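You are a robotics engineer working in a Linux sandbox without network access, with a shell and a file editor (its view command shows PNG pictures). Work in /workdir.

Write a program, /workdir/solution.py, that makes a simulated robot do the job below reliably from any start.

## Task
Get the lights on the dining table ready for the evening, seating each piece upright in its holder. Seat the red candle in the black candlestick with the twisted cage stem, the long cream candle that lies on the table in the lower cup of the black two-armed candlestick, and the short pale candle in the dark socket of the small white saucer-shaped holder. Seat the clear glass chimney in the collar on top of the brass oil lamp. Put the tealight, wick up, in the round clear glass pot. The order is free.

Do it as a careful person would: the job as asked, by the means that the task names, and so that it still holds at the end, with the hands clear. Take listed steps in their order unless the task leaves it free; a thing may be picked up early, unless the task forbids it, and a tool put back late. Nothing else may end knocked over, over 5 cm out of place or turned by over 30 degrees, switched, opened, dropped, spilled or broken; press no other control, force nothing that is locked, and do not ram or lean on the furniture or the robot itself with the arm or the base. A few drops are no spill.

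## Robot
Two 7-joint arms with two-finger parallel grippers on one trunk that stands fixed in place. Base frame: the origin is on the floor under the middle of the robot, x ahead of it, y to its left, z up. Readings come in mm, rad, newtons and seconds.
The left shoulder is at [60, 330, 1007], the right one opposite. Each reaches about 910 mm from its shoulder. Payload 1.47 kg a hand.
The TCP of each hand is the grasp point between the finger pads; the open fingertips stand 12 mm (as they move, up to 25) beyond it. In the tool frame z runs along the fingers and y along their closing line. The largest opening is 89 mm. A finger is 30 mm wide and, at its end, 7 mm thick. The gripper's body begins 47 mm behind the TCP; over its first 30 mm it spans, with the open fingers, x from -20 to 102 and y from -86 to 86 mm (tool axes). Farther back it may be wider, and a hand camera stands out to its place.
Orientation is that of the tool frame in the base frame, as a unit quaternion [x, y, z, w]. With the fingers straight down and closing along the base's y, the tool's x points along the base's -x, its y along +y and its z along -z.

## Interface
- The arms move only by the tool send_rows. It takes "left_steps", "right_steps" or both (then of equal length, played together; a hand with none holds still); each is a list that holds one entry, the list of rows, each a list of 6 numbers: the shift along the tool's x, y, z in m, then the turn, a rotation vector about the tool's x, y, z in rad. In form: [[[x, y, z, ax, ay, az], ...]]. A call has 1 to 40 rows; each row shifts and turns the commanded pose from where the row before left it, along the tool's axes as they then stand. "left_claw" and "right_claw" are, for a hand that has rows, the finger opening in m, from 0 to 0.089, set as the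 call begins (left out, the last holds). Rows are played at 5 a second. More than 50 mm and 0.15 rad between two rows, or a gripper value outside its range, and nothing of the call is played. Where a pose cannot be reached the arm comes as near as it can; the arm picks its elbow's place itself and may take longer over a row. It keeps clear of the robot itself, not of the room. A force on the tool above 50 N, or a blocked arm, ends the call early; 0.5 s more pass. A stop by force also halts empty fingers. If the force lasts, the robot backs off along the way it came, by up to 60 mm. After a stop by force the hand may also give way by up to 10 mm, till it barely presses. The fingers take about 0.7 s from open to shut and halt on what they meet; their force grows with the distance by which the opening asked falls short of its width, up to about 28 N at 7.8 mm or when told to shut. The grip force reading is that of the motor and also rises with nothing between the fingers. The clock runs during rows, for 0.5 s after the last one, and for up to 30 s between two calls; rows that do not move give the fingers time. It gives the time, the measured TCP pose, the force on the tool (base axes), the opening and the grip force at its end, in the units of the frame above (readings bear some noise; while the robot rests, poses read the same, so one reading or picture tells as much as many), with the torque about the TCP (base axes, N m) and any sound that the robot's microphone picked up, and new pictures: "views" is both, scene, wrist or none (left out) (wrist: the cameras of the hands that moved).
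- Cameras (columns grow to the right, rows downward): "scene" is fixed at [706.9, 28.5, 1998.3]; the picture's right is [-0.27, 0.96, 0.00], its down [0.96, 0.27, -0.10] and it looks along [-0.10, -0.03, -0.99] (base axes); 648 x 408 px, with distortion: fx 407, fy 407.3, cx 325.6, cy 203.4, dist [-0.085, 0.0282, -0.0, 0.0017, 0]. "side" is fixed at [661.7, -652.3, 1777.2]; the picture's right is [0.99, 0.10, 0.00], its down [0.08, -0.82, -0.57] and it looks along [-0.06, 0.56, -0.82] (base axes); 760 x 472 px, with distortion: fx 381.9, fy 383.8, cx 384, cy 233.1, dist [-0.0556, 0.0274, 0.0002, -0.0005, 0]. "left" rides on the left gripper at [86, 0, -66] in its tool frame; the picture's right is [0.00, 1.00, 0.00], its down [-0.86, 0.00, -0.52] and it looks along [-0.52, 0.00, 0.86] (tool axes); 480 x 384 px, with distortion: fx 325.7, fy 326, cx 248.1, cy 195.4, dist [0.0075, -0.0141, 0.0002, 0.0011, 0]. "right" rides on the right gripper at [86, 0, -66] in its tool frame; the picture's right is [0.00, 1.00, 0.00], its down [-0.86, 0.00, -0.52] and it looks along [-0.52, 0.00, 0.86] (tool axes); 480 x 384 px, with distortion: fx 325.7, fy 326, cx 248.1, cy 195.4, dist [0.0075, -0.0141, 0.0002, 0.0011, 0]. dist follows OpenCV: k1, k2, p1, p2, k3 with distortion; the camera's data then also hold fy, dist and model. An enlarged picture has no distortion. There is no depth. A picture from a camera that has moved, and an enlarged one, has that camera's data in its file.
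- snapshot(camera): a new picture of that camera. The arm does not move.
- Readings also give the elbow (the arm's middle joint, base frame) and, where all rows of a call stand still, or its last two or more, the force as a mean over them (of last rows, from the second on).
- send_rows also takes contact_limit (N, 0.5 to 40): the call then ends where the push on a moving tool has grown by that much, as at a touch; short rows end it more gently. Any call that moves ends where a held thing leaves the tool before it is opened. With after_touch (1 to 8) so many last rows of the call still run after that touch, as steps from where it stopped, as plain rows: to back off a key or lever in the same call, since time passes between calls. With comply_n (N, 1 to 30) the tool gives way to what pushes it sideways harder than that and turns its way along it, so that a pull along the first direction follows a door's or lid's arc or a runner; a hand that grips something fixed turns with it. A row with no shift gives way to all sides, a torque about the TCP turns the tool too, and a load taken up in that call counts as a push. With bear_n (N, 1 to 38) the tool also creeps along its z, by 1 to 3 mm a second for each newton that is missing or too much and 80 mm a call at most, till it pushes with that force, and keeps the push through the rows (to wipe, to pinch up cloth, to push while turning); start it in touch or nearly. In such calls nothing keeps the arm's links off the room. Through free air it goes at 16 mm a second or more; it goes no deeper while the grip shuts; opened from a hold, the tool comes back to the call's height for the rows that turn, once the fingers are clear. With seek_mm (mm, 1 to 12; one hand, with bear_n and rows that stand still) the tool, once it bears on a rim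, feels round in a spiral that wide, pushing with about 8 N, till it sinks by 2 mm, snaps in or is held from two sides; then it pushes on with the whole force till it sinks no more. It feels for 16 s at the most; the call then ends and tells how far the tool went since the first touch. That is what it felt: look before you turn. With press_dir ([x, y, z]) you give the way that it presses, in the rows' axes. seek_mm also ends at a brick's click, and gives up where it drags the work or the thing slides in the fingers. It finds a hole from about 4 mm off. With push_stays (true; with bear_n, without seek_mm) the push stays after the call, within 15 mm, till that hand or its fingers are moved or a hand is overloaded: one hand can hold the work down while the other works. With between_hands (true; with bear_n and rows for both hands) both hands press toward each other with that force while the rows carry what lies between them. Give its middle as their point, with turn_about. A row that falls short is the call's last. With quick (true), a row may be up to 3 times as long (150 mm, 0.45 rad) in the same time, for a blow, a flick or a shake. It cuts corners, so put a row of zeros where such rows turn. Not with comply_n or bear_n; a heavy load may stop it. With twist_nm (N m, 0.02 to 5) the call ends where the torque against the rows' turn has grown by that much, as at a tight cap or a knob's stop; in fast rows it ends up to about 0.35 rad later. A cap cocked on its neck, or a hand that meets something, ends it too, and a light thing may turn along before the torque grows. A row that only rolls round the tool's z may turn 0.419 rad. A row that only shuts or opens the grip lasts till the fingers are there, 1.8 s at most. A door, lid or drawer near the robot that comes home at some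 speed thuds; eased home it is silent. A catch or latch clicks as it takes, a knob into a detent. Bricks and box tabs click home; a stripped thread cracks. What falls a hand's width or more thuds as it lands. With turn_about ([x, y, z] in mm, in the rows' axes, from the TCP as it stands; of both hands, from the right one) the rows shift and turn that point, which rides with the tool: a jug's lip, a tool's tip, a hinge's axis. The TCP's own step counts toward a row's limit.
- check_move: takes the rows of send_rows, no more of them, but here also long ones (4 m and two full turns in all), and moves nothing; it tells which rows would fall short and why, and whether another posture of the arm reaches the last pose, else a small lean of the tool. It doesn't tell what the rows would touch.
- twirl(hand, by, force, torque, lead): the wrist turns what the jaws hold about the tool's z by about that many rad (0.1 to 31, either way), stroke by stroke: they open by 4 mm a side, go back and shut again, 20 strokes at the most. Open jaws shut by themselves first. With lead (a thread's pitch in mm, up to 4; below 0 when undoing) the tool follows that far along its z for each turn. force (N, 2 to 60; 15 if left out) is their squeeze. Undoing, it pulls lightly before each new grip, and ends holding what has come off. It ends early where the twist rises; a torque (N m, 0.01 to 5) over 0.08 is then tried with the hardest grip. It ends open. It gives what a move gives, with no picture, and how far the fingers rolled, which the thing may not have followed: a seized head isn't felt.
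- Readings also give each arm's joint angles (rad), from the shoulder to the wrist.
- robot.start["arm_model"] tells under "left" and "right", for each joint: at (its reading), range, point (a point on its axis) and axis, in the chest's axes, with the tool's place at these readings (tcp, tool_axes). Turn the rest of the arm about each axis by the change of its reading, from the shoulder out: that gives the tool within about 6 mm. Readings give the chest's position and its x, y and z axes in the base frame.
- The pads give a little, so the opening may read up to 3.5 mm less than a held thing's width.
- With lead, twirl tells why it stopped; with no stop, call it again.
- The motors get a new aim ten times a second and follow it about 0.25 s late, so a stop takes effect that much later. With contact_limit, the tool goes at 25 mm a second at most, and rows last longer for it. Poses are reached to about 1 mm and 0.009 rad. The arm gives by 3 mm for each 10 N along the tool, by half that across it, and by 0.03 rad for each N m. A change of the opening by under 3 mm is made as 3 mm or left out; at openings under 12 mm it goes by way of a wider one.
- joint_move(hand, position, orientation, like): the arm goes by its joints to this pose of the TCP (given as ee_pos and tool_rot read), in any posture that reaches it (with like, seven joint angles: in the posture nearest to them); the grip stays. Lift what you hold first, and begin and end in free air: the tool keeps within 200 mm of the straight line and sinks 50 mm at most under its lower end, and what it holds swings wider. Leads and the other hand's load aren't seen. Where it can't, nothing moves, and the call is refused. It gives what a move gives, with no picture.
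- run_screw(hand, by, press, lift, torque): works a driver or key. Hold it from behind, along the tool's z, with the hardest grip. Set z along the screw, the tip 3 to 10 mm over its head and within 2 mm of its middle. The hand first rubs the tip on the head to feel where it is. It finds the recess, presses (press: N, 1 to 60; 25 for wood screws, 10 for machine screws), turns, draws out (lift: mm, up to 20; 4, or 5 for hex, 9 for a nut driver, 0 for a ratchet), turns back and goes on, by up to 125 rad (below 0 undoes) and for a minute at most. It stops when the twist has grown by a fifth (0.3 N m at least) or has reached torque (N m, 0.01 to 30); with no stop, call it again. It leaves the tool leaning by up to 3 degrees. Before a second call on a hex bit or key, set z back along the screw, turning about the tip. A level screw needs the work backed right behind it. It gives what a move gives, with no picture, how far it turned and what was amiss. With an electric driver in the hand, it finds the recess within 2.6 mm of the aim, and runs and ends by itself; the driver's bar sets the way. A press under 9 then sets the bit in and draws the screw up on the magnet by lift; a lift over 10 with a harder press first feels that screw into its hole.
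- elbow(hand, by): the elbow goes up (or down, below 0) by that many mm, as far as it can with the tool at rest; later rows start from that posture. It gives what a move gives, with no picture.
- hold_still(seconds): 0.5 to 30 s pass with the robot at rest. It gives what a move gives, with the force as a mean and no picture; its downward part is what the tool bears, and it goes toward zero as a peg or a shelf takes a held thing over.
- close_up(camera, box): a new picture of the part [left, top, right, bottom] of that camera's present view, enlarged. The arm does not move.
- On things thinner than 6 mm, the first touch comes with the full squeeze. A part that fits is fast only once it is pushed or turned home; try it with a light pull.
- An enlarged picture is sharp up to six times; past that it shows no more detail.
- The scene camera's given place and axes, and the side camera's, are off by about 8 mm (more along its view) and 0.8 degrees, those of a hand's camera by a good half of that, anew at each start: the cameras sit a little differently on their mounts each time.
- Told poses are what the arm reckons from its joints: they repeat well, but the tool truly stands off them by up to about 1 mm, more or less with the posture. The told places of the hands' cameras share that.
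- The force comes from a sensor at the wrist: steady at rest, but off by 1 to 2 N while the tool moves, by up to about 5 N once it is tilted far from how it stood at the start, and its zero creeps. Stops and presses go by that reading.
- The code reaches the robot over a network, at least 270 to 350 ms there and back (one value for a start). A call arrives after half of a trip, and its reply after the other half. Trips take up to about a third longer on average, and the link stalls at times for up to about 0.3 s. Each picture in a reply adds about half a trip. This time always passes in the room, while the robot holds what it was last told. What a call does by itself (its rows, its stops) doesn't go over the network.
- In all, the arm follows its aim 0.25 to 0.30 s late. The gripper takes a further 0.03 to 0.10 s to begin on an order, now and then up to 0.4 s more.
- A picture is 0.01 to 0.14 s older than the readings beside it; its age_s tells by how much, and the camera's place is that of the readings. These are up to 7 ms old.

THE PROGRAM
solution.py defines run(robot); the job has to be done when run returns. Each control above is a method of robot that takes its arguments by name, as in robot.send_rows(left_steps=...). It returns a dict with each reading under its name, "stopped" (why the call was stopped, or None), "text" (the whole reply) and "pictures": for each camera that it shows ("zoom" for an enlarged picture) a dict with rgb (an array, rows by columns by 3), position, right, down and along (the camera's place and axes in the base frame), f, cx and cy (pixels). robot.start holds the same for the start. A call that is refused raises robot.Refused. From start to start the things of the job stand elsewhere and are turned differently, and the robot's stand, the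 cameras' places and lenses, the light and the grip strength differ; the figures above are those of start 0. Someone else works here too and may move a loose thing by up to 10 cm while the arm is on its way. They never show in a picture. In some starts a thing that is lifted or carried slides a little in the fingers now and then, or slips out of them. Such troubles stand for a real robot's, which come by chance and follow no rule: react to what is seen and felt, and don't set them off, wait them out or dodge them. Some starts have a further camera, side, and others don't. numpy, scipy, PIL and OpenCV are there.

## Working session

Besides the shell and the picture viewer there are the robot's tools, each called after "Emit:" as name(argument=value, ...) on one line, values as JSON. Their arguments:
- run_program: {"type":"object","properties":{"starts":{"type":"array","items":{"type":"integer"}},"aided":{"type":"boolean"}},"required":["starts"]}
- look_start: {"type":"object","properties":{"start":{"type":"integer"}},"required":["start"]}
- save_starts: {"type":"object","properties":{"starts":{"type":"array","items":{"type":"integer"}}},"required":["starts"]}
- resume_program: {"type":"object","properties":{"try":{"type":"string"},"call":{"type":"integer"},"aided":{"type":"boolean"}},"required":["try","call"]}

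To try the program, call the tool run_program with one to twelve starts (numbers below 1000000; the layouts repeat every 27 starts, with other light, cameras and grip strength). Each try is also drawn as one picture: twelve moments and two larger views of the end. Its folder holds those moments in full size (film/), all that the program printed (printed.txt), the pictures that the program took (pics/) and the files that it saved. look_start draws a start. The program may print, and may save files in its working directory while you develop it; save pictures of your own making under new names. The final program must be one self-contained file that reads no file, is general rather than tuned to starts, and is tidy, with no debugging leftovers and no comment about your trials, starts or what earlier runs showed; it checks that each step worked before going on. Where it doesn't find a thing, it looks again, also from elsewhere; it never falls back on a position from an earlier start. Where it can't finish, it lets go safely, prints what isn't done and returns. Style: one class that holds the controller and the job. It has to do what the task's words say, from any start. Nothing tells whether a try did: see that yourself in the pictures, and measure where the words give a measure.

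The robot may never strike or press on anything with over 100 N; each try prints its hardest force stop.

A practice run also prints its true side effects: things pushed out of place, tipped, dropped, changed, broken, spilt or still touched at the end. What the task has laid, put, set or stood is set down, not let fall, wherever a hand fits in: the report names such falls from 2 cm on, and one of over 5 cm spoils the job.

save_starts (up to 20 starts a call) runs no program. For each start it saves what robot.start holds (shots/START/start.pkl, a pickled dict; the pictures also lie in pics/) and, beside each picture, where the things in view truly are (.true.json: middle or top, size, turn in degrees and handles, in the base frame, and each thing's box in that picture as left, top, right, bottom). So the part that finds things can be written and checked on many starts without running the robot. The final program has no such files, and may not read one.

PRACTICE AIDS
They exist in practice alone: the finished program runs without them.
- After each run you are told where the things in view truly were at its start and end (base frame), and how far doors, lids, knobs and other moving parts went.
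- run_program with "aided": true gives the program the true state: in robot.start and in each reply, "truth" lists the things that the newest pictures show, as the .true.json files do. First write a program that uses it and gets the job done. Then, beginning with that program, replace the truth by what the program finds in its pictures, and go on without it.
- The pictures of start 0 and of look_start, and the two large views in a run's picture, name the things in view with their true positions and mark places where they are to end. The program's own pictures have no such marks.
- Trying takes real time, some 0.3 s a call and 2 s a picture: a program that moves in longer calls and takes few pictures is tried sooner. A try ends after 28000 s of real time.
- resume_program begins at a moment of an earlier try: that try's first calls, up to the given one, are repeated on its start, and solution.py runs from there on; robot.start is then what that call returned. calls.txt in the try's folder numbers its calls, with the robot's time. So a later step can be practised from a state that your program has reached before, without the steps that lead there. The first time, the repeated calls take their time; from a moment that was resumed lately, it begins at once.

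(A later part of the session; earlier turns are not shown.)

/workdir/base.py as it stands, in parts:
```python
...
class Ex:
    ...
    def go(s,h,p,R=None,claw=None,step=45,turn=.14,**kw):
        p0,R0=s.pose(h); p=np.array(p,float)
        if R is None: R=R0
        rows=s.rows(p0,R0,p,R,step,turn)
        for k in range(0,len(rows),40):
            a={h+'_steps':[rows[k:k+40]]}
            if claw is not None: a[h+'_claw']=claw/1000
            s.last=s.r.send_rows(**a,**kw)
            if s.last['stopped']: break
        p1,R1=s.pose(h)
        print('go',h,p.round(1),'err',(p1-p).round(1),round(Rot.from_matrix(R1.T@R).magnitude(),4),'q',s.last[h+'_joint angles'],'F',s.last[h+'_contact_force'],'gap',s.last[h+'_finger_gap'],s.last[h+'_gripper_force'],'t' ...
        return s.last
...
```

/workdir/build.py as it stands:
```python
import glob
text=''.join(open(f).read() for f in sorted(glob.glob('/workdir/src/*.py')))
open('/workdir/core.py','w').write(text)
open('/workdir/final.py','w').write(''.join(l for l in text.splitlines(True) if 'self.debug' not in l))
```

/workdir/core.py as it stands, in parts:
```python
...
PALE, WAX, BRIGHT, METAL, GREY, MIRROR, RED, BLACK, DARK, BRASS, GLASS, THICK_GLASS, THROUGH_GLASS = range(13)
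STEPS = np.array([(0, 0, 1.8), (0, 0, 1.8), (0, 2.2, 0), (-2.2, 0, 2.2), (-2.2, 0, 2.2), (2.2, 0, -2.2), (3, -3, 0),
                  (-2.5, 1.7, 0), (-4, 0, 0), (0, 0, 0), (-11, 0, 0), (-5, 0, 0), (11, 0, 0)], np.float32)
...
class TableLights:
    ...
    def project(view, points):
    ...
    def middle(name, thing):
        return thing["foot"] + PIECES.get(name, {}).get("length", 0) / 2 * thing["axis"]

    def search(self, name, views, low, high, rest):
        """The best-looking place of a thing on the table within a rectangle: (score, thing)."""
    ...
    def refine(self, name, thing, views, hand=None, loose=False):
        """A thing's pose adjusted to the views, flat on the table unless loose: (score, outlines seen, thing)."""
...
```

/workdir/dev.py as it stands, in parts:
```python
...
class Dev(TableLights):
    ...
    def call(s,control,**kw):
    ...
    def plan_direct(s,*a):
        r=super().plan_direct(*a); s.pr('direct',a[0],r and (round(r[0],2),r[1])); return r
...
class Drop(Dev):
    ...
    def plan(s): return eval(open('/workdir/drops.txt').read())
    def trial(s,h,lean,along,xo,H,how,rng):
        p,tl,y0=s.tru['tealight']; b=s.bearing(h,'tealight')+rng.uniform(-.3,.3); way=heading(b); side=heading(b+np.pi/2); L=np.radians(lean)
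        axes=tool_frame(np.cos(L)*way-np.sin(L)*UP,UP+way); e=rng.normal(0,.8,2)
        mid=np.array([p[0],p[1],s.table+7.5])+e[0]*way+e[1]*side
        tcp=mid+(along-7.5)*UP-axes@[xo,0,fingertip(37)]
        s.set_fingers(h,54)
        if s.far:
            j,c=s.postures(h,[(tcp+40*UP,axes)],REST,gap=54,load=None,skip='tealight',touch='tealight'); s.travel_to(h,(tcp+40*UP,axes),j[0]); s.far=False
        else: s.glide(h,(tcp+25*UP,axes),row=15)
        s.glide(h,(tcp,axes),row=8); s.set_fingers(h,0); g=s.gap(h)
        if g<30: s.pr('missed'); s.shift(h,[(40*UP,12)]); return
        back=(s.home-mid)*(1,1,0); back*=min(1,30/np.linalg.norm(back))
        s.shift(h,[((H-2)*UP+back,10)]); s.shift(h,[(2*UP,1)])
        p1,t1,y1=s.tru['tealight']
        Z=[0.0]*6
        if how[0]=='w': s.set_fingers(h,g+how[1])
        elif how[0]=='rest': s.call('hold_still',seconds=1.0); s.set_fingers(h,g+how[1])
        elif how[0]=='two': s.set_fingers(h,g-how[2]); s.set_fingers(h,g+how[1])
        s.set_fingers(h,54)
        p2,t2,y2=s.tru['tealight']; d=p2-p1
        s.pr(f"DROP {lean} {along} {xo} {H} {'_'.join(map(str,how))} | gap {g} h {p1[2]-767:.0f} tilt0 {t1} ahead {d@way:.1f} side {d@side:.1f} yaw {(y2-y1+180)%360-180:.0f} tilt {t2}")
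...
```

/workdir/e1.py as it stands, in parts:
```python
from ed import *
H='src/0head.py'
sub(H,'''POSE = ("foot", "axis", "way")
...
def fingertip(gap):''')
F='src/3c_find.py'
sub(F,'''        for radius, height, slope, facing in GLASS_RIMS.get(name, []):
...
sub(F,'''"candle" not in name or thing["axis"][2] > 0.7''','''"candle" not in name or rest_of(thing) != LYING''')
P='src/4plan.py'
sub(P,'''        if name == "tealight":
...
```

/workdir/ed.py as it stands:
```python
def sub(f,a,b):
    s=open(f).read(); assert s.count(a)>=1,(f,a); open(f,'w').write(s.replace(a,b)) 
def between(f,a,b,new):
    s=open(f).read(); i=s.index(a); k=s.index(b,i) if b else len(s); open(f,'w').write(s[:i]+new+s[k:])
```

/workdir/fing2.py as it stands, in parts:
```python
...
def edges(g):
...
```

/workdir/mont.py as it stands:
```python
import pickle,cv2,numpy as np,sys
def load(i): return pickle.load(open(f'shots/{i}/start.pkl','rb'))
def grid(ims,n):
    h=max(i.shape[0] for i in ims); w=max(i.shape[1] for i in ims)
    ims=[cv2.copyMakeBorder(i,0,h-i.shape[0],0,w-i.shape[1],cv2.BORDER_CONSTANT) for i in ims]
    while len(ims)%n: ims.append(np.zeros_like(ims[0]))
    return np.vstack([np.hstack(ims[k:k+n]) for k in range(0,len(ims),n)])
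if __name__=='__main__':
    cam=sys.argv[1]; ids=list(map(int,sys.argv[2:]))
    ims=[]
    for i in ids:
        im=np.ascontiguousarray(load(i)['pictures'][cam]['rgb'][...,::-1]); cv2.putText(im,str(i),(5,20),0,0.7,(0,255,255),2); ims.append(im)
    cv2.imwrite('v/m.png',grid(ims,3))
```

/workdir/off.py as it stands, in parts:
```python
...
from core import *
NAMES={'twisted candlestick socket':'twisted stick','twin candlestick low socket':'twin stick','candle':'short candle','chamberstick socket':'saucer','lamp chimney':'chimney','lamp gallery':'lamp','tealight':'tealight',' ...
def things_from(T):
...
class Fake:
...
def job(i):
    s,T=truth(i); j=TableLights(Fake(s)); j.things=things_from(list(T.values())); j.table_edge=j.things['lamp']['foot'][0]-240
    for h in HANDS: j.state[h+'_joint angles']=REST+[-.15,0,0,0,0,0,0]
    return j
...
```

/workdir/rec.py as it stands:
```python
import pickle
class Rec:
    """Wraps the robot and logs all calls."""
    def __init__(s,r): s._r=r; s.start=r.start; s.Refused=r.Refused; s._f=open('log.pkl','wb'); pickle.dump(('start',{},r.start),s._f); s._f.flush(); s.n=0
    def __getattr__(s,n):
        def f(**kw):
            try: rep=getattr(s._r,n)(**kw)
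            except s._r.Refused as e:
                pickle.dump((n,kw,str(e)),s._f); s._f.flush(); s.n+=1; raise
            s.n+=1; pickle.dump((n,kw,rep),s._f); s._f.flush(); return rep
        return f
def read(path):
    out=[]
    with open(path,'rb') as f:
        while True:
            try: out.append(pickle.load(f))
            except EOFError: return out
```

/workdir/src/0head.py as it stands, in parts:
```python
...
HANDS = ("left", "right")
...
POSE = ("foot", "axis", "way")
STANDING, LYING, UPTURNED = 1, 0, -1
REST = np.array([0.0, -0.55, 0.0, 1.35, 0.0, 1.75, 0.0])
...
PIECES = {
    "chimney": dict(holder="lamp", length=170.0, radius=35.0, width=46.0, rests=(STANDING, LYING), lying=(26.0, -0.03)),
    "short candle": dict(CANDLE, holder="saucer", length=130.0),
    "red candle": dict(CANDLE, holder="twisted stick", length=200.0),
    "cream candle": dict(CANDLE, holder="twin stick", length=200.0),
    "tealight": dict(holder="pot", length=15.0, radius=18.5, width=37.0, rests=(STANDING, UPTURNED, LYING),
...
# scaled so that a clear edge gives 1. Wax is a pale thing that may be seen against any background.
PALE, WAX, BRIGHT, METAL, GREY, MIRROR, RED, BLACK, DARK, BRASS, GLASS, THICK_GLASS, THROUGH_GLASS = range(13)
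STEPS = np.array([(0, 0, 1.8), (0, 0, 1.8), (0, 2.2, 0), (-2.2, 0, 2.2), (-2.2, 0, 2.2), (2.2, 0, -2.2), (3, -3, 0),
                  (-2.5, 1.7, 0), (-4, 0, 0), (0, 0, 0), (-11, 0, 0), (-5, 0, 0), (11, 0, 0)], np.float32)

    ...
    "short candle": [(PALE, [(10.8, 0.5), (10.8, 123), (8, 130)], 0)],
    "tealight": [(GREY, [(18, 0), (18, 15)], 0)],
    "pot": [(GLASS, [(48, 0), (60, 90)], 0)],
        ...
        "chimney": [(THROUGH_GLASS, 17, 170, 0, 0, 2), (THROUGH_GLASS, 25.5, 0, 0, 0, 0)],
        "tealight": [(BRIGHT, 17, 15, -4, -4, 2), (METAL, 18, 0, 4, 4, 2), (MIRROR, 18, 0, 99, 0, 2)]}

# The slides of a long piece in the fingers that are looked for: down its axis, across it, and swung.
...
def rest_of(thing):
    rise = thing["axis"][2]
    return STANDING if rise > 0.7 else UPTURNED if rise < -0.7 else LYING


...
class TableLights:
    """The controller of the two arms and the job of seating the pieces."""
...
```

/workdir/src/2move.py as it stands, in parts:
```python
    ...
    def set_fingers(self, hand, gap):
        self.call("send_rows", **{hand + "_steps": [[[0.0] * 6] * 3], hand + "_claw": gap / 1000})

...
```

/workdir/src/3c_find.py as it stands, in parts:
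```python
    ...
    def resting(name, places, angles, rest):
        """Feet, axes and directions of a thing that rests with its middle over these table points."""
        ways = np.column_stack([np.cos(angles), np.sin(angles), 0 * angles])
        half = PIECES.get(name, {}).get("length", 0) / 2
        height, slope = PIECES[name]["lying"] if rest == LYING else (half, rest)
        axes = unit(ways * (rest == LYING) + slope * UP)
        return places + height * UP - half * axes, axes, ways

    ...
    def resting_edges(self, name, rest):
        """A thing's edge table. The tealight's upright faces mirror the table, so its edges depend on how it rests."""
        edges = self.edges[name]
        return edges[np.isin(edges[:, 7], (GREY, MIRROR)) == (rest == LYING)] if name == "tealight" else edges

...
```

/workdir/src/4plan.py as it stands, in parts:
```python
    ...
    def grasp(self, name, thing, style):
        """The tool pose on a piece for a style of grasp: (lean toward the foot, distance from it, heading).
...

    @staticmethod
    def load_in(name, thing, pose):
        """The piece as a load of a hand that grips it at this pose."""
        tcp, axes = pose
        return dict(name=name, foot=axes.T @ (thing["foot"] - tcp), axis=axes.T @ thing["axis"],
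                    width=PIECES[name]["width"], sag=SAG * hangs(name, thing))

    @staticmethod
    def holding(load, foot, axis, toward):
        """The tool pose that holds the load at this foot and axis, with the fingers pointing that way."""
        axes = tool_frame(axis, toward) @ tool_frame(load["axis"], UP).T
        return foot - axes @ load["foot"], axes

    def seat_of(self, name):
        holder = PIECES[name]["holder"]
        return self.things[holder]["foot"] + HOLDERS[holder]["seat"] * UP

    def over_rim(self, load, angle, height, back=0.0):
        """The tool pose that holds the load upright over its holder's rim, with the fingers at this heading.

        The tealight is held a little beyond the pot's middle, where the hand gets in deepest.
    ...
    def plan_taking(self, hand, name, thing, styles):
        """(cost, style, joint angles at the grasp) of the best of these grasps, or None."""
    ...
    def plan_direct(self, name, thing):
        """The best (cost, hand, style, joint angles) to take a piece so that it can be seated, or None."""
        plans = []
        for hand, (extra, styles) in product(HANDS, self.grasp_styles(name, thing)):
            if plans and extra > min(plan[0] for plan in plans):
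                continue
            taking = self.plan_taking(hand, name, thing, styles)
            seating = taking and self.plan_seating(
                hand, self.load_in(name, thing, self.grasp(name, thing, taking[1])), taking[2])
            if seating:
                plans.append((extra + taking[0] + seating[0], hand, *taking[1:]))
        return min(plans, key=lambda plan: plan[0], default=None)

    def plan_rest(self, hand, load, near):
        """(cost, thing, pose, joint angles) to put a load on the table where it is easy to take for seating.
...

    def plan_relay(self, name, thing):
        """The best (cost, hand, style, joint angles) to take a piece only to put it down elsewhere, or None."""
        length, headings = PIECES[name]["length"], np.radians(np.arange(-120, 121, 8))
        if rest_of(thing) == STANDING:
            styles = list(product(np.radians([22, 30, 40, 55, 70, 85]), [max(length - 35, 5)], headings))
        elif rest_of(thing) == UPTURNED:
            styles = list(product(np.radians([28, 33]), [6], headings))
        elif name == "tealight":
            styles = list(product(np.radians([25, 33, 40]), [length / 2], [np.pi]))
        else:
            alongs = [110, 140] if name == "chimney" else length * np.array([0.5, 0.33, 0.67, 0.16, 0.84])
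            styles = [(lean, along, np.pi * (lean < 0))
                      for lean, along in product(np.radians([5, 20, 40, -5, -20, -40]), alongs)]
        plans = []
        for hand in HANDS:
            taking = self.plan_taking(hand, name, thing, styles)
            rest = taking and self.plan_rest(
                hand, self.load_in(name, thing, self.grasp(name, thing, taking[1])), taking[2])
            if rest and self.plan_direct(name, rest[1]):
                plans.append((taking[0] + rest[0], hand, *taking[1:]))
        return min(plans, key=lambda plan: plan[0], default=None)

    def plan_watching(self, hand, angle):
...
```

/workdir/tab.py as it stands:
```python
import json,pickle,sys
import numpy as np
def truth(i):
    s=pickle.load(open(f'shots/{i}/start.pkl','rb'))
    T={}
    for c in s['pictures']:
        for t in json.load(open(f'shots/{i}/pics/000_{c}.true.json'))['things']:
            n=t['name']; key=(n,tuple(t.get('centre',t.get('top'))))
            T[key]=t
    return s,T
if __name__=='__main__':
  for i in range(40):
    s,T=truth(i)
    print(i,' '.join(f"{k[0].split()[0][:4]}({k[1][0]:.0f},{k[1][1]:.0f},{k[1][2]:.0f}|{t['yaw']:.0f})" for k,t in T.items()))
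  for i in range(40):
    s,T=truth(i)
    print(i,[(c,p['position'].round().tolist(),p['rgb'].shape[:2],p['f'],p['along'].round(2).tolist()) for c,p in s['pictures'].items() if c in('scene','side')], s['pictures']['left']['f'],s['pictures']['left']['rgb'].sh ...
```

```bash
cd /workdir && grep -n -B2 -A2 "stopped" runs/038_start1008/dev.txt | grep -v "changed by as much" | grep -i -B3 -A3 "50 N\|above\|over" | cut -c1-200 | head -20; sed -n '/^\[19[0-9] /,/^\[22[0-9] /p' runs/038_start1008/dev.txt | cut -c1-170 | head -20; cat > t43.py <<'E'
import pickle,glob,sys,time,json
from off import *
from rec import read
from mont import grid
np.set_printoptions(precision=2,suppress=True,linewidth=200)
START=read('runs/031_start125/log.pkl')[0][2]
def load(f):
    D=pickle.load(open(f,'rb')); j=TableLights(Fake(START))
    for k,v in D['state'].items(): setattr(j,k,v)
    for h in HANDS: j.state[h+'_joint angles']=REST+[-.15,0,0,0,0,0,0]; j.state[h+'_finger_gap']=88.9
    V=[dict(v,rgb=v['rgb'].astype(np.float32),log=np.log(v['rgb'].astype(np.float32)+6)) for v in D['views']]
    return j,V,D['tru']
FILES=sorted(glob.glob('runs/*/surv*.pkl'))
def crop(j,v,p,size=130,span=40):
    c=j.project(v,p); sc=size/2/span*np.linalg.norm(v['at']-p)/v['focal'][0]
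    if not(8<c[0]<v['rgb'].shape[1]-8 and 8<c[1]<v['rgb'].shape[0]-8) or (p-v['at'])@v['axes'][:,2]<0 or v['hidden'][int(c[1]),int(c[0])]: return None
    return cv2.warpAffine(v['rgb'][...,::-1].astype(np.uint8),np.array([[sc,0,size/2-sc*c[0]],[0,sc,size/2-sc*c[1]]]),(size,size),flags=cv2.INTER_CUBIC)
if __name__=='__main__':
    rows=[]
    for f in FILES:
        j,V,T=load(f); p=T['tealight'][0]; ims=[i for i in (crop(j,v,p) for v in V) if i is not None][:5]
        print(f,T['tealight'],len(ims))
        if ims: cv2.putText(ims[0],f[14:-4].replace('/surv',':'),(2,12),0,0.4,(255,255,255),1)
        rows.append(np.hstack(ims+[np.zeros((130,130,3),np.uint8)]*(5-len(ims))))
    cv2.imwrite('v/m.png',grid(rows,2))
E
python3 t43.py
```

```text
--
88-[430 989s]  took True 36.0
89-[430 989s] lay down right
91-[437 1005s] RECOVERED 2
92-[447 1020s] DROP 52 5 -11 34 w_3.3 | gap 36.5 h 35 tilt0 0 ahead -2.3 side -19.0 yaw 11 tilt 0
[190 400s]  in_holder cream candle True 0.96 1.8 [-4.18  1.27 -2.45] [0. 0.] (array([ 833.,   67., 1106.]), 0, 56.0)
[198 419s]   stopped send_rows stopped in row 6 (right hand): the force on the tool passed its limit at 54
[199 421s] missed
[203 428s]   stopped send_rows stopped in row 4 (right hand): the arm was blocked (hand on something outsi
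[204 430s] missed
[213 446s] DROP 52 5 -11 34 w_3.3 | gap 36.0 h 34 tilt0 0 ahead -2.4 side 4.4 yaw -3 tilt 0
[218 454s]   stopped send_rows stopped in row 3 (right hand): the held thing left the tool; the commanded 
[221 459s] DROP 52 5 -11 34 w_8 | gap 34.5 h 0 tilt0 0 ahead 0.0 side 0.0 yaw 0 tilt 0
runs/038_start1001/surv0288.pkl (array([ 633., -300.,  778.]), 90, -176.0) 5
runs/038_start1001/surv0356.pkl (array([ 633., -223.,  778.]), 90, 173.0) 5
runs/038_start1001/surv0415.pkl (array([ 612., -164.,  779.]), 90, -140.0) 5
runs/038_start1001/surv0482.pkl (array([ 622., -174.,  779.]), 90, -150.0) 5
runs/038_start1001/surv0543.pkl (array([ 578., -331.,  779.]), 90, 168.0) 5
runs/038_start1001/surv0569.pkl (array([ 578., -331.,  779.]), 90, 168.0) 3
runs/038_start1001/surv0595.pkl (array([ 578., -331.,  779.]), 90, 168.0) 5
runs/038_start1001/surv0659.pkl (array([ 577., -249.,  779.]), 90, -176.0) 5
runs/038_start1001/surv0737.pkl (array([ 606., -256.,  779.]), 90, 33.0) 5
runs/038_start1001/surv0823.pkl (array([ 649., -227.,  779.]), 90, -177.0) 5
runs/038_start1008/surv0267.pkl (array([ 657., -415.,  779.]), 90, -4.0) 5
runs/038_start1008/surv0293.pkl (array([ 657., -415.,  779.]), 90, -4.0) 5
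runs/038_start1008/surv0319.pkl (array([ 657., -415.,  779.]), 90, -4.0) 5
runs/038_start1008/surv0363.pkl (array([ 657., -415.,  779.]), 90, -4.0) 5
runs/038_start1008/surv0389.pkl (array([ 657., -415.,  779.]), 90, -4.0) 5
runs/038_start1008/surv0415.pkl (array([ 657., -415.,  779.]), 90, -4.0) 5
runs/038_start1008/surv0494.pkl (array([ 651., -490.,  778.]), 90, 111.0) 4
runs/038_start1015/surv0247.pkl (array([ 689., -411.,  779.]), 90, 3.0) 5
runs/038_start1015/surv0273.pkl (array([ 689., -411.,  779.]), 90, 3.0) 4
runs/038_start1015/surv0299.pkl (array([ 689., -411.,  779.]), 90, 3.0) 5
runs/038_start177/surv0283.pkl (array([ 704., -438.,  779.]), 90, 7.0) 5
runs/038_start177/surv0309.pkl (array([ 704., -438.,  779.]), 90, 7.0) 5
runs/038_start177/surv0335.pkl (array([ 704., -438.,  779.]), 90, 7.0) 5
```

View /workdir/v/m.png

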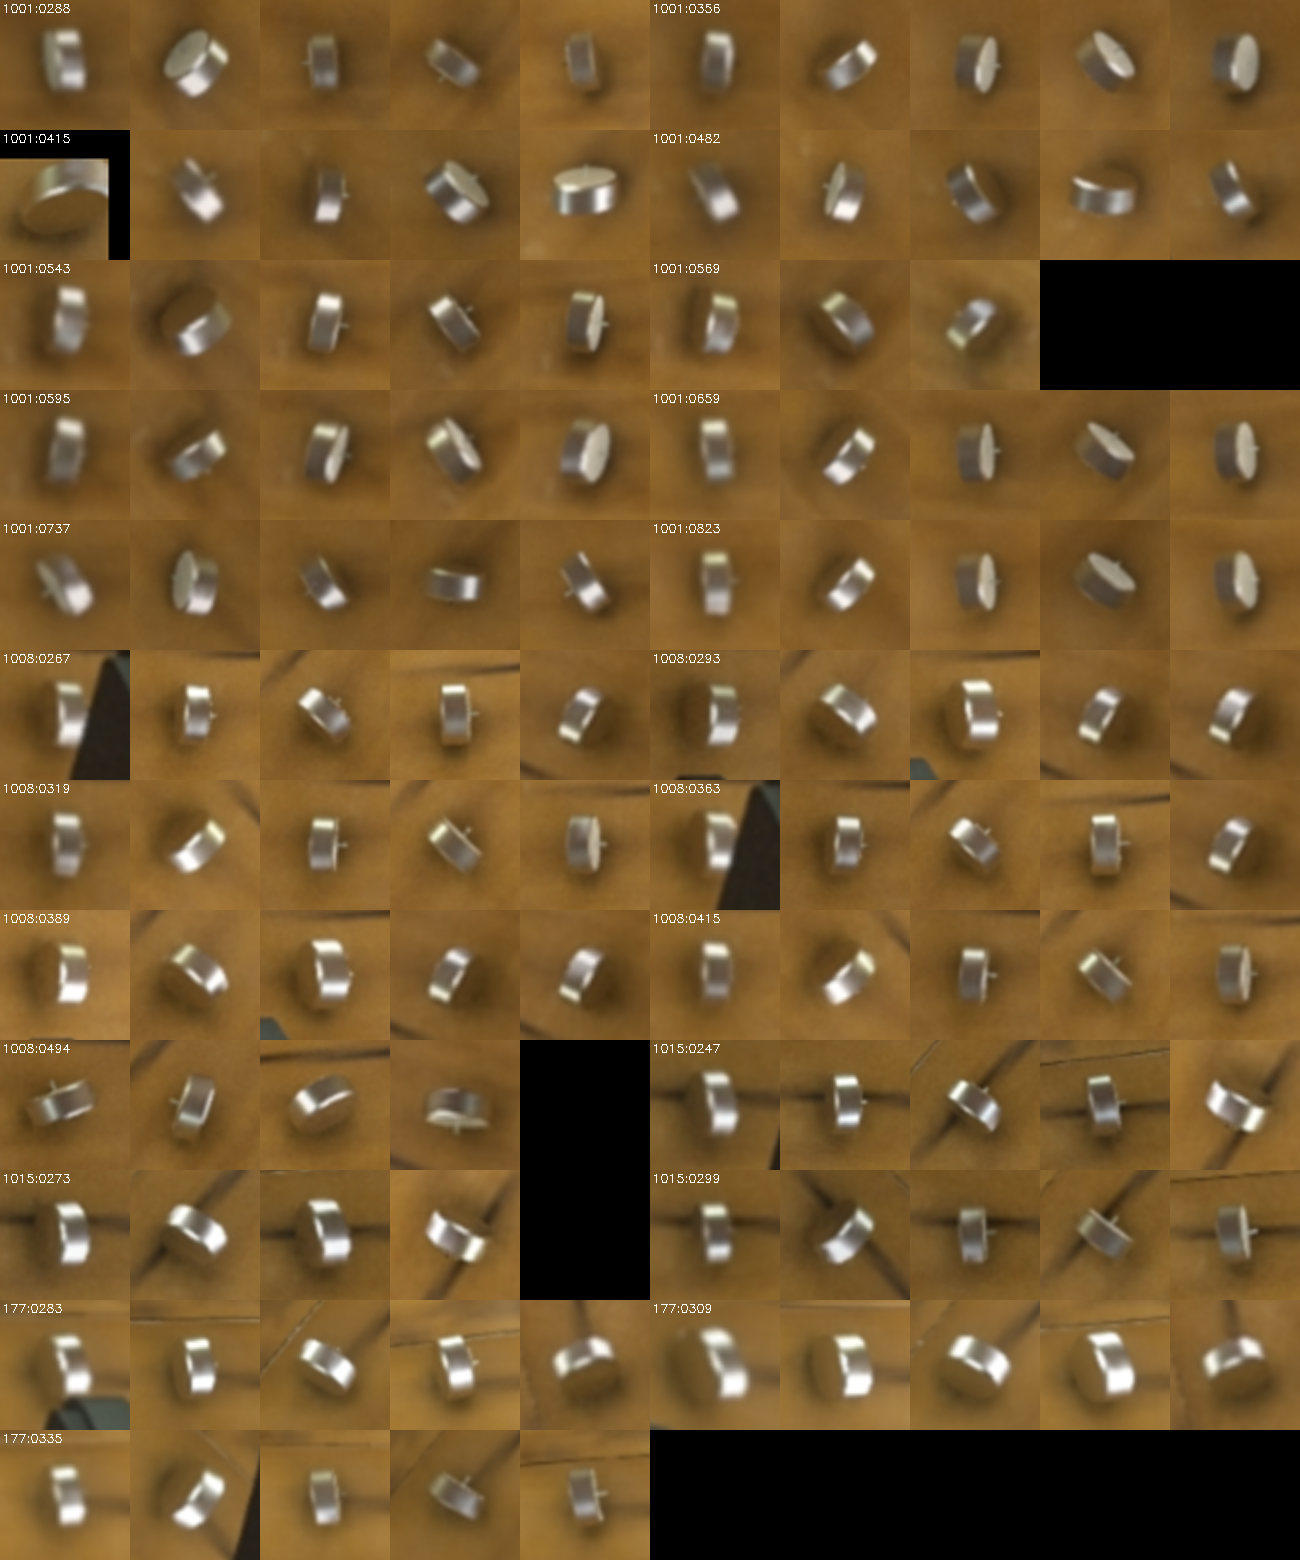

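```bash
cd /workdir && cat > t44.py <<'E'
from t43 import *
n='tealight'
for f in FILES[int(sys.argv[1])::2]:
    j,V,T=load(f); p,_,yaw=T[n]; o=f[14:-4].replace('/surv',':')
    s,t=j.search(n,V,p[:2]-30,p[:2]+30,LYING); r=j.refine(n,t,V); ax=r[2]['axis']
    flip=dict(foot=r[2]['foot']+15*ax,axis=-ax,way=-r[2]['way'])
    o+=f" true {s:.2f} {r[0]:.2f} flip {j.refine(n,flip,V)[0]:.2f} err {np.linalg.norm((j.middle(n,r[2])-p)[:2]):.1f} ax {np.degrees(np.arctan2(ax[1],ax[0])):4.0f} | other rests"
    for rest in (STANDING,UPTURNED): o+=f" {j.search(n,V,p[:2]-30,p[:2]+30,rest)[0]:.2f}"
    o+=' | false'
    for lo,hi in (((480,-600),(980,p[1]-35)),((480,p[1]+35),(980,560))):
        s,t=j.search(n,V,lo,hi,LYING); o+=f" {s:.2f}/{j.refine(n,t,V)[0]:.2f}"+(f"{j.middle(n,t)[:2].round()}" if s>.35 else '')
    print(o,flush=True)
E
(OMP_NUM_THREADS=1 python3 t44.py 0 > a.txt &  OMP_NUM_THREADS=1 python3 t44.py 1 > b.txt; wait); sort a.txt b.txt
```

```text
1001:0288 true 0.84 0.84 flip 0.70 err 1.4 ax   95 | other rests 0.41 0.54 | false 0.39/0.38[ 968. -390.] 0.49/0.44[ 968. -200.]
1001:0356 true 0.68 0.69 flip 0.50 err 0.6 ax  -97 | other rests 0.29 0.46 | false 0.37/0.36[ 968. -398.] 0.35/0.37
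1001:0415 true 0.66 0.68 flip 0.60 err 2.2 ax  -49 | other rests 0.26 0.38 | false 0.42/0.43[ 968. -202.] 0.33/0.33
1001:0482 true 0.65 0.68 flip 0.58 err 1.1 ax  121 | other rests 0.24 0.41 | false 0.43/0.44[ 962. -207.] 0.36/0.37[518. 504.]
1001:0543 true 0.56 0.54 flip 0.53 err 1.8 ax -104 | other rests 0.23 0.36 | false 0.37/0.36[ 968. -392.] 0.50/0.45[ 969. -200.]
1001:0569 true 0.51 0.39 flip 0.47 err 1.6 ax   68 | other rests 0.37 0.39 | false 0.43/0.43[ 972. -558.] 0.46/0.47[ 963. -208.]
1001:0595 true 0.72 0.72 flip 0.57 err 1.3 ax -103 | other rests 0.30 0.49 | false 0.38/0.36[ 974. -573.] 0.46/0.43[ 963. -208.]
1001:0659 true 0.70 0.67 flip 0.50 err 3.8 ax  -83 | other rests 0.28 0.45 | false 0.39/0.38[ 968. -392.] 0.49/0.44[ 968. -200.]
1001:0737 true 0.77 0.77 flip 0.66 err 1.9 ax  123 | other rests 0.29 0.47 | false 0.39/0.37[ 968. -390.] 0.48/0.44[ 968. -202.]
1001:0823 true 0.73 0.73 flip 0.53 err 1.9 ax  -87 | other rests 0.29 0.45 | false 0.38/0.37[ 968. -392.] 0.40/0.40[ 968. -196.]
1008:0267 true 0.59 0.57 flip 0.47 err 1.6 ax  -95 | other rests 0.28 0.35 | false 0.39/0.39[ 968. -548.] 0.46/0.48[ 961. -254.]
1008:0293 true 0.46 0.44 flip 0.49 err 2.8 ax   66 | other rests 0.35 0.37 | false 0.51/0.52[ 970. -585.] 0.55/0.56[ 966. -250.]
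1008:0319 true 0.61 0.59 flip 0.67 err 2.8 ax   88 | other rests 0.26 0.42 | false 0.42/0.41[ 970. -591.] 0.47/0.45[ 961. -264.]
1008:0363 true 0.59 0.56 flip 0.46 err 1.5 ax  -96 | other rests 0.27 0.35 | false 0.37/0.34[ 512. -590.] 0.45/0.47[ 961. -254.]
1008:0389 true 0.46 0.40 flip 0.49 err 3.2 ax   73 | other rests 0.35 0.36 | false 0.53/0.53[ 970. -585.] 0.55/0.55[ 966. -249.]
1008:0415 true 0.61 0.56 flip 0.66 err 3.2 ax   90 | other rests 0.22 0.40 | false 0.41/0.40[ 970. -591.] 0.47/0.46[ 961. -264.]
1008:0494 true 0.60 0.61 flip 0.53 err 3.1 ax   24 | other rests 0.20 0.45 | false 0.38/0.37[ 970. -603.] 0.49/0.46[ 967. -248.]
1015:0247 true 0.64 0.55 flip 0.62 err 2.3 ax   91 | other rests 0.28 0.37 | false 0.34/0.34 0.42/0.42[ 960. -206.]
1015:0273 true 0.57 0.56 flip 0.49 err 2.9 ax  -87 | other rests 0.33 0.35 | false 0.37/0.32[ 968. -537.] 0.43/0.43[ 968. -199.]
1015:0299 true 0.68 0.61 flip 0.65 err 1.3 ax   92 | other rests 0.27 0.42 | false 0.37/0.32[ 675. -580.] 0.45/0.46[ 962. -210.]
177:0283 true 0.57 0.52 flip 0.54 err 2.1 ax   89 | other rests 0.36 0.38 | false 0.35/0.35[ 964. -488.] 0.49/0.47[ 958. -304.]
177:0309 true 0.51 0.48 flip 0.50 err 1.7 ax   76 | other rests 0.44 0.40 | false 0.46/0.44[ 966. -584.] 0.49/0.46[ 963. -301.]
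177:0335 true 0.57 0.51 flip 0.52 err 2.3 ax  106 | other rests 0.34 0.45 | false 0.39/0.37[ 966. -596.] 0.44/0.37[ 964. -300.]
```

```bash
cd /workdir; cat > t45.py <<'E'
from t43 import *
import core
n='tealight'
def table(j,kind,mir,sides=True,upper=None):
    E=j.edges[n]; G=E[E[:,7]==GREY].copy(); M=E[E[:,7]==MIRROR].copy()
    G=G[~((G[:,1]==0)&(G[:,5]==1))]
    if not sides: G=G[G[:,5]>=0]
    B=M.copy(); B[:,3]=-99; B[:,7]=GREY
    L=np.vstack([G,B,M]); L[L[:,7]==GREY,7]=kind
    return L
VAR={'old':None,'grey':(GREY,(2.2,0,-2.2),True),'pale':(PALE,(0,0,-1.8),True),'pale-ns':(PALE,(0,0,-1.8),False),'mix':(GREY,(1,0,-2),True)}
S0=core.STEPS.copy()
for f in FILES[int(sys.argv[1])::2]:
    j,V,T=load(f); p,_,yaw=T[n]; o=f"{f[14:-4].replace('/surv',':'):10}"
    ta=np.radians(yaw+(90 if abs(yaw)>120 or yaw==33 else -90))
    for name,var in VAR.items():
        if var is None: continue
        core.STEPS[:]=S0; core.STEPS[MIRROR]=var[1]
        if name=='mix': core.STEPS[GREY]=(-1,0,2)
        E=table(j,var[0],0,var[2]); j.resting_edges=lambda *a: E
        s,t=j.search(n,V,p[:2]-30,p[:2]+30,LYING); r=j.refine(n,t,V); ax=r[2]['axis']
        flip=dict(foot=r[2]['foot']+15*ax,axis=-ax,way=-r[2]['way'])
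        fs=max(j.search(n,V,lo,hi,LYING)[0] for lo,hi in (((880,-600),(980,-100)),))
        o+=f" | {name} {s:.2f} {r[0]:.2f} fl {j.refine(n,flip,V)[0]:.2f} e{np.linalg.norm((j.middle(n,r[2])-p)[:2]):.1f} a{(np.degrees(np.arctan2(ax[1],ax[0])-ta)+180)%360-180:4.0f} F{fs:.2f}"
    print(o,flush=True)
E
(OMP_NUM_THREADS=1 python3 t45.py 0 > a.txt &  OMP_NUM_THREADS=1 python3 t45.py 1 > b.txt; wait); sort a.txt b.txt
```

```text
1001:0288  | grey 0.87 0.88 fl 0.61 e2.3 a-180 F0.40 | pale 0.87 0.87 fl 0.63 e2.4 a-180 F0.24 | pale-ns 0.87 0.88 fl 0.61 e2.2 a-180 F0.22 | mix 0.88 0.88 fl 0.62 e2.1 a-180 F0.30
1001:0356  | grey 0.79 0.81 fl 0.42 e0.7 a  -1 F0.42 | pale 0.73 0.73 fl 0.26 e0.5 a  -2 F0.23 | pale-ns 0.76 0.75 fl 0.15 e0.5 a  -2 F0.24 | mix 0.77 0.77 fl 0.33 e0.5 a  -1 F0.29
1001:0415  | grey 0.72 0.74 fl 0.55 e1.7 a   1 F0.41 | pale 0.69 0.67 fl 0.54 e2.7 a   2 F0.22 | pale-ns 0.71 0.65 fl 0.53 e3.7 a   1 F0.22 | mix 0.71 0.73 fl 0.55 e1.7 a   1 F0.31
1001:0482  | grey 0.73 0.78 fl 0.51 e1.5 a-180 F0.41 | pale 0.68 0.67 fl 0.46 e3.0 a 178 F0.20 | pale-ns 0.69 0.76 fl 0.41 e1.1 a-180 F0.19 | mix 0.71 0.73 fl 0.48 e2.5 a 178 F0.29
1001:0543  | grey 0.77 0.76 fl 0.53 e2.1 a   1 F0.43 | pale 0.76 0.73 fl 0.48 e2.0 a  -1 F0.21 | pale-ns 0.78 0.76 fl 0.41 e2.5 a   1 F0.19 | mix 0.77 0.76 fl 0.51 e2.0 a  -0 F0.31
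1001:0569  | grey 0.77 0.75 fl 0.42 e1.3 a  -5 F0.46 | pale 0.78 0.74 fl 0.38 e1.5 a  -5 F0.15 | pale-ns 0.84 0.83 fl 0.39 e1.3 a  -5 F0.17 | mix 0.78 0.76 fl 0.39 e1.4 a  -5 F0.34
1001:0595  | grey 0.82 0.84 fl 0.46 e1.4 a  -1 F0.44 | pale 0.78 0.78 fl 0.33 e1.1 a  -2 F0.18 | pale-ns 0.80 0.83 fl 0.31 e1.6 a  -2 F0.19 | mix 0.81 0.81 fl 0.39 e1.1 a  -2 F0.29
1001:0659  | grey 0.82 0.80 fl 0.42 e3.4 a   2 F0.43 | pale 0.74 0.73 fl 0.24 e0.8 a  -1 F0.23 | pale-ns 0.75 0.73 fl 0.22 e4.0 a   3 F0.22 | mix 0.79 0.78 fl 0.31 e0.8 a  -1 F0.28
1001:0737  | grey 0.79 0.80 fl 0.60 e1.8 a  -0 F0.41 | pale 0.77 0.76 fl 0.62 e2.1 a  -1 F0.23 | pale-ns 0.79 0.78 fl 0.46 e2.8 a  -1 F0.24 | mix 0.79 0.79 fl 0.61 e2.0 a  -1 F0.32
1001:0823  | grey 0.82 0.83 fl 0.45 e2.1 a   0 F0.43 | pale 0.76 0.76 fl 0.29 e1.0 a  -2 F0.18 | pale-ns 0.77 0.77 fl 0.20 e0.9 a  -2 F0.19 | mix 0.79 0.80 fl 0.35 e1.2 a  -1 F0.27
1008:0267  | grey 0.82 0.80 fl 0.47 e1.9 a  -1 F0.42 | pale 0.81 0.79 fl 0.43 e1.8 a  -1 F0.17 | pale-ns 0.85 0.83 fl 0.34 e2.9 a   3 F0.19 | mix 0.82 0.80 fl 0.45 e1.9 a  -0 F0.32
1008:0293  | grey 0.80 0.80 fl 0.40 e2.7 a  -2 F0.51 | pale 0.79 0.77 fl 0.32 e2.7 a  -2 F0.18 | pale-ns 0.87 0.85 fl 0.34 e3.5 a   3 F0.18 | mix 0.80 0.79 fl 0.36 e2.7 a  -2 F0.36
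1008:0319  | grey 0.82 0.81 fl 0.55 e1.7 a  -2 F0.45 | pale 0.80 0.76 fl 0.44 e2.1 a  -3 F0.17 | pale-ns 0.83 0.85 fl 0.45 e1.6 a  -2 F0.19 | mix 0.82 0.80 fl 0.49 e1.7 a  -2 F0.30
1008:0363  | grey 0.82 0.77 fl 0.45 e1.7 a  -1 F0.47 | pale 0.81 0.77 fl 0.42 e1.6 a  -2 F0.20 | pale-ns 0.86 0.84 fl 0.34 e3.1 a   3 F0.24 | mix 0.82 0.77 fl 0.44 e1.7 a  -2 F0.31
1008:0389  | grey 0.79 0.80 fl 0.38 e2.6 a  -2 F0.53 | pale 0.77 0.75 fl 0.30 e2.7 a  -4 F0.19 | pale-ns 0.86 0.86 fl 0.28 e2.6 a  -3 F0.18 | mix 0.79 0.76 fl 0.34 e2.8 a  -4 F0.34
1008:0415  | grey 0.80 0.81 fl 0.51 e1.5 a  -1 F0.45 | pale 0.76 0.76 fl 0.43 e1.7 a  -2 F0.20 | pale-ns 0.80 0.83 fl 0.40 e1.6 a  -1 F0.17 | mix 0.79 0.80 fl 0.45 e1.5 a  -1 F0.30
1008:0494  | grey 0.68 0.71 fl 0.32 e2.6 a  -2 F0.47 | pale 0.65 0.64 fl 0.27 e2.7 a  -2 F0.18 | pale-ns 0.69 0.66 fl 0.31 e1.5 a  -3 F0.21 | mix 0.68 0.67 fl 0.29 e2.8 a  -2 F0.32
1015:0247  | grey 0.86 0.83 fl 0.55 e2.0 a  -1 F0.44 | pale 0.87 0.84 fl 0.52 e2.0 a  -1 F0.26 | pale-ns 0.86 0.88 fl 0.39 e2.9 a   1 F0.32 | mix 0.87 0.84 fl 0.54 e2.0 a  -1 F0.28
1015:0273  | grey 0.85 0.84 fl 0.49 e3.0 a   1 F0.47 | pale 0.86 0.85 fl 0.45 e2.9 a  -0 F0.18 | pale-ns 0.90 0.90 fl 0.41 e3.1 a   2 F0.23 | mix 0.86 0.85 fl 0.47 e2.9 a  -0 F0.30
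1015:0299  | grey 0.80 0.79 fl 0.56 e1.8 a  -3 F0.45 | pale 0.81 0.78 fl 0.50 e2.0 a  -4 F0.25 | pale-ns 0.79 0.87 fl 0.50 e2.4 a  -1 F0.28 | mix 0.82 0.79 fl 0.53 e1.9 a  -3 F0.31
177:0283   | grey 0.82 0.81 fl 0.47 e2.3 a   0 F0.49 | pale 0.82 0.80 fl 0.43 e2.4 a  -1 F0.23 | pale-ns 0.84 0.85 fl 0.39 e2.3 a   2 F0.24 | mix 0.82 0.81 fl 0.45 e2.4 a  -0 F0.36
177:0309   | grey 0.79 0.80 fl 0.46 e2.6 a   0 F0.50 | pale 0.80 0.80 fl 0.43 e2.7 a  -2 F0.23 | pale-ns 0.87 0.87 fl 0.42 e2.7 a   1 F0.24 | mix 0.80 0.81 fl 0.45 e2.7 a  -2 F0.39
177:0335   | grey 0.67 0.70 fl 0.59 e1.7 a  -3 F0.43 | pale 0.67 0.70 fl 0.56 e2.0 a  -4 F0.15 | pale-ns 0.66 0.70 fl 0.54 e1.8 a  -4 F0.17 | mix 0.68 0.70 fl 0.57 e2.0 a  -4 F0.30
```

```bash
cd /workdir && python3 - <<'E'
from ed import *
h='src/0head.py'
sub(h,'PALE, WAX, BRIGHT, METAL, GREY, MIRROR, RED, BLACK, DARK, BRASS, GLASS, THICK_GLASS, THROUGH_GLASS = range(13)','PALE, WAX, BRIGHT, METAL, MIRROR, RED, BLACK, DARK, BRASS, GLASS, THICK_GLASS, THROUGH_GLASS = range(12)')
sub(h,'''STEPS = np.array([(0, 0, 1.8), (0, 0, 1.8), (0, 2.2, 0), (-2.2, 0, 2.2), (-2.2, 0, 2.2), (2.2, 0, -2.2), (3, -3, 0),
                  (-2.5, 1.7, 0), (-4, 0, 0), (0, 0, 0), (-11, 0, 0), (-5, 0, 0), (11, 0, 0)], np.float32)''','''STEPS = np.array([(0, 0, 1.8), (0, 0, 1.8), (0, 2.2, 0), (-2.2, 0, 2.2), (0, 0, -1.8), (3, -3, 0), (-2.5, 1.7, 0),
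                  (-4, 0, 0), (0, 0, 0), (-11, 0, 0), (-5, 0, 0), (11, 0, 0)], np.float32)''')
sub(h,'"tealight": [(GREY, [(18, 0), (18, 15)], 0)],','"tealight": [(None, [(18, 0), (18, 15)], 0)],')
sub(h,'''(METAL, 18, 0, 4, 4, 2), (MIRROR, 18, 0, 99, 0, 2)]}''','''(METAL, 18, 0, 4, 4, 2),
                     (PALE, 18, 15, 0, -30, 1), (PALE, 18, 0, -99, 0, 2), (MIRROR, 18, 0, 99, 0, 2)]}''')
sub('src/3c_find.py','(GREY, MIRROR)','(PALE, MIRROR)')
sub('src/4plan.py','''        length, headings = PIECES[name]["length"], np.radians(np.arange(-120, 121, 8))
        if rest_of(thing) == STANDING:
            styles = list(product(np.radians([22, 30, 40, 55, 70, 85]), [max(length - 35, 5)], headings))
        elif rest_of(thing) == UPTURNED:
            styles = list(product(np.radians([28, 33]), [6], headings))
        elif name == "tealight":
            styles = list(product(np.radians([25, 33, 40]), [length / 2], [np.pi]))
        else:
            alongs = [110, 140] if name == "chimney" else length * np.array([0.5, 0.33, 0.67, 0.16, 0.84])
            styles = [(lean, along, np.pi * (lean < 0))
                      for lean, along in product(np.radians([5, 20, 40, -5, -20, -40]), alongs)]
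        plans = []
        for hand in HANDS:
            taking = self.plan_taking(hand, name, thing, styles)
            rest = taking and self.plan_rest(
                hand, self.load_in(name, thing, self.grasp(name, thing, taking[1])), taking[2])
            if rest and self.plan_direct(name, rest[1]):
                plans.append((taking[0] + rest[0], hand, *taking[1:]))
        return min(plans, key=lambda plan: plan[0], default=None)
''','''        plans = []
        for hand, (extra, styles) in product(HANDS, self.relay_styles(name, thing)):
            taking = self.plan_taking(hand, name, thing, styles)
            rest = taking and self.plan_rest(
                hand, self.load_in(name, thing, self.grasp(name, thing, taking[1])), taking[2])
            if rest and self.plan_direct(name, rest[1]):
                plans.append((extra + taking[0] + rest[0], hand, *taking[1:]))
        return min(plans, key=lambda plan: plan[0], default=None)
''')
sub('src/4plan.py','''    def plan_relay(self, name, thing):
''','''    @staticmethod
    def relay_styles(name, thing):
        """Groups of ways to take a piece for putting it down elsewhere, each group with a cost.

        A tealight on its edge is stood up at once if it can be, and else first put down facing another way.
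        """
        length, headings = PIECES[name]["length"], np.radians(np.arange(-120, 121, 8))
        if rest_of(thing) == STANDING:
            return [(0, list(product(np.radians([22, 30, 40, 55, 70, 85]), [max(length - 35, 5)], headings)))]
        if rest_of(thing) == UPTURNED:
            return [(0, list(product(np.radians([28, 33]), [6], headings)))]
        if name == "tealight":
            return [(0, list(product(np.radians([25, 33, 40]), [length / 2], [np.pi]))),
                    (20, list(product(np.radians([12, 0, -15, -30]), [length / 2], [0, np.pi])))]
        alongs = [110, 140] if name == "chimney" else length * np.array([0.5, 0.33, 0.67, 0.16, 0.84])
        return [(0, [(lean, along, np.pi * (lean < 0))
                     for lean, along in product(np.radians([5, 20, 40, -5, -20, -40]), alongs)])]

    def plan_relay(self, name, thing):
''')
s=open('dev.py').read()
s=s.replace("        elif how[0]=='rest':","""        elif how[0]=='a':
            for x in how[1:]: s.set_fingers(h,x)
            how=(*how,'fell' if s.tru['tealight'][0][2]<p1[2]-3 else 'held')
        elif how[0]=='twirl': s.call('twirl',hand=h,by=0.1,force=how[1])
        elif how[0]=='rest':""")
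open('dev.py','w').write(s)
E
python3 build.py; grep -h "in_holder tealight" runs/0{1[7-9],2*,3*}_*/dev.txt | awk '{print $6}' | sort -n | uniq -c | tr '\n' ' '; cat > t46.py <<'E'
from t43 import *
n='tealight'
j,V,T=load(FILES[int(sys.argv[1])]); j.held={h:None for h in HANDS}
for x,y in ((650,-487),(600,-200),(850,-450)):
  for a in range(0,360,45):
    t=dict(zip(POSE,(q[0] for q in j.resting(n,np.array([[x,y,j.table]]),np.radians([a]),LYING)))); j.things[n]=t; t0=time.time()
    r=j.plan_relay(n,t); print(x,y,a,r and (round(r[0],1),r[1],np.degrees(r[2][0]).round(),round(r[2][2],1)),round(time.time()-t0),flush=True)
E
OMP_NUM_THREADS=1 timeout 560 python3 t46.py 20
```

```text
      2 0.91       2 0.92       5 0.93       4 0.94       3 0.95       6 0.96       8 0.97      12 0.98       7 0.99       7 1.0 650 -487 0 None 1
650 -487 45 None 2
650 -487 90 None 2
650 -487 135 None 3
650 -487 180 None 2
650 -487 225 None 3
650 -487 270 None 3
650 -487 315 None 1
600 -200 0 None 4
600 -200 45 None 1
600 -200 90 None 5
600 -200 135 None 6
600 -200 180 None 5
600 -200 225 None 3
600 -200 270 None 3
600 -200 315 None 4
850 -450 0 None 1
850 -450 45 None 0
850 -450 90 None 0
850 -450 135 None 2
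850 -450 180 None 2
850 -450 225 None 2
850 -450 270 None 0
850 -450 315 None 1
```

```bash
cd /workdir && (OMP_NUM_THREADS=1 timeout 560 python3 t46.py 16 > a.txt & OMP_NUM_THREADS=1 timeout 560 python3 t46.py 18 > b.txt; wait); paste a.txt b.txt | sed 's/np.float64//g'
```

```text
650 -487 0 ((22.1), 'right', (-15.0), 3.1) 2	650 -487 0 ((21.8), 'right', (-15.0), 3.1) 1
650 -487 45 ((4.0), 'right', (25.0), 3.1) 3	650 -487 45 ((4.0), 'right', (25.0), 3.1) 3
650 -487 90 ((22.3), 'right', (12.0), 0) 2	650 -487 90 ((3.9), 'right', (25.0), 3.1) 3
650 -487 135 ((4.1), 'right', (25.0), 3.1) 4	650 -487 135 ((3.9), 'right', (25.0), 3.1) 3
650 -487 180 ((4.0), 'right', (25.0), 3.1) 3	650 -487 180 ((4.0), 'right', (25.0), 3.1) 3
650 -487 225 ((3.9), 'right', (25.0), 3.1) 3	650 -487 225 ((3.8), 'right', (25.0), 3.1) 3
650 -487 270 ((3.9), 'right', (25.0), 3.1) 3	650 -487 270 ((3.9), 'right', (25.0), 3.1) 3
650 -487 315 ((21.8), 'right', (-15.0), 3.1) 2	650 -487 315 ((21.8), 'right', (-15.0), 3.1) 1
600 -200 0 None 0	600 -200 0 ((4.6), 'right', (25.0), 3.1) 4
600 -200 45 None 0	600 -200 45 ((3.5), 'right', (25.0), 3.1) 3
600 -200 90 None 0	600 -200 90 ((3.2), 'left', (33.0), 3.1) 5
600 -200 135 ((3.6), 'right', (40.0), 3.1) 7	600 -200 135 ((3.4), 'left', (33.0), 3.1) 6
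600 -200 180 None 0	600 -200 180 ((3.0), 'right', (33.0), 3.1) 6
600 -200 225 None 0	600 -200 225 ((3.7), 'right', (25.0), 3.1) 3
600 -200 270 None 0	600 -200 270 ((3.5), 'right', (25.0), 3.1) 4
600 -200 315 ((23.2), 'right', (-30.0), 0) 3	600 -200 315 ((3.5), 'right', (25.0), 3.1) 4
850 -450 0 ((23.2), 'right', (-30.0), 3.1) 2	850 -450 0 ((22.9), 'right', (-30.0), 3.1) 1
850 -450 45 None 0	850 -450 45 None 0
850 -450 90 None 0	850 -450 90 None 0
850 -450 135 ((3.8), 'right', (33.0), 3.1) 2	850 -450 135 ((3.8), 'right', (33.0), 3.1) 2
850 -450 180 ((3.9), 'right', (33.0), 3.1) 2	850 -450 180 ((3.9), 'right', (33.0), 3.1) 2
850 -450 225 ((5.5), 'right', (40.0), 3.1) 2	850 -450 225 ((5.3), 'right', (40.0), 3.1) 2
850 -450 270 None 0	850 -450 270 None 0
850 -450 315 ((23.4), 'right', (-30.0), 3.1) 2	850 -450 315 ((23.1), 'right', (-30.0), 3.1) 1
```

Emit:
save_starts(starts=[177])

```text
shots/177: start.pkl, pics/000_scene.true.json, pics/000_right.true.json, pics/000_left.true.json, pics/000_side.true.json
```

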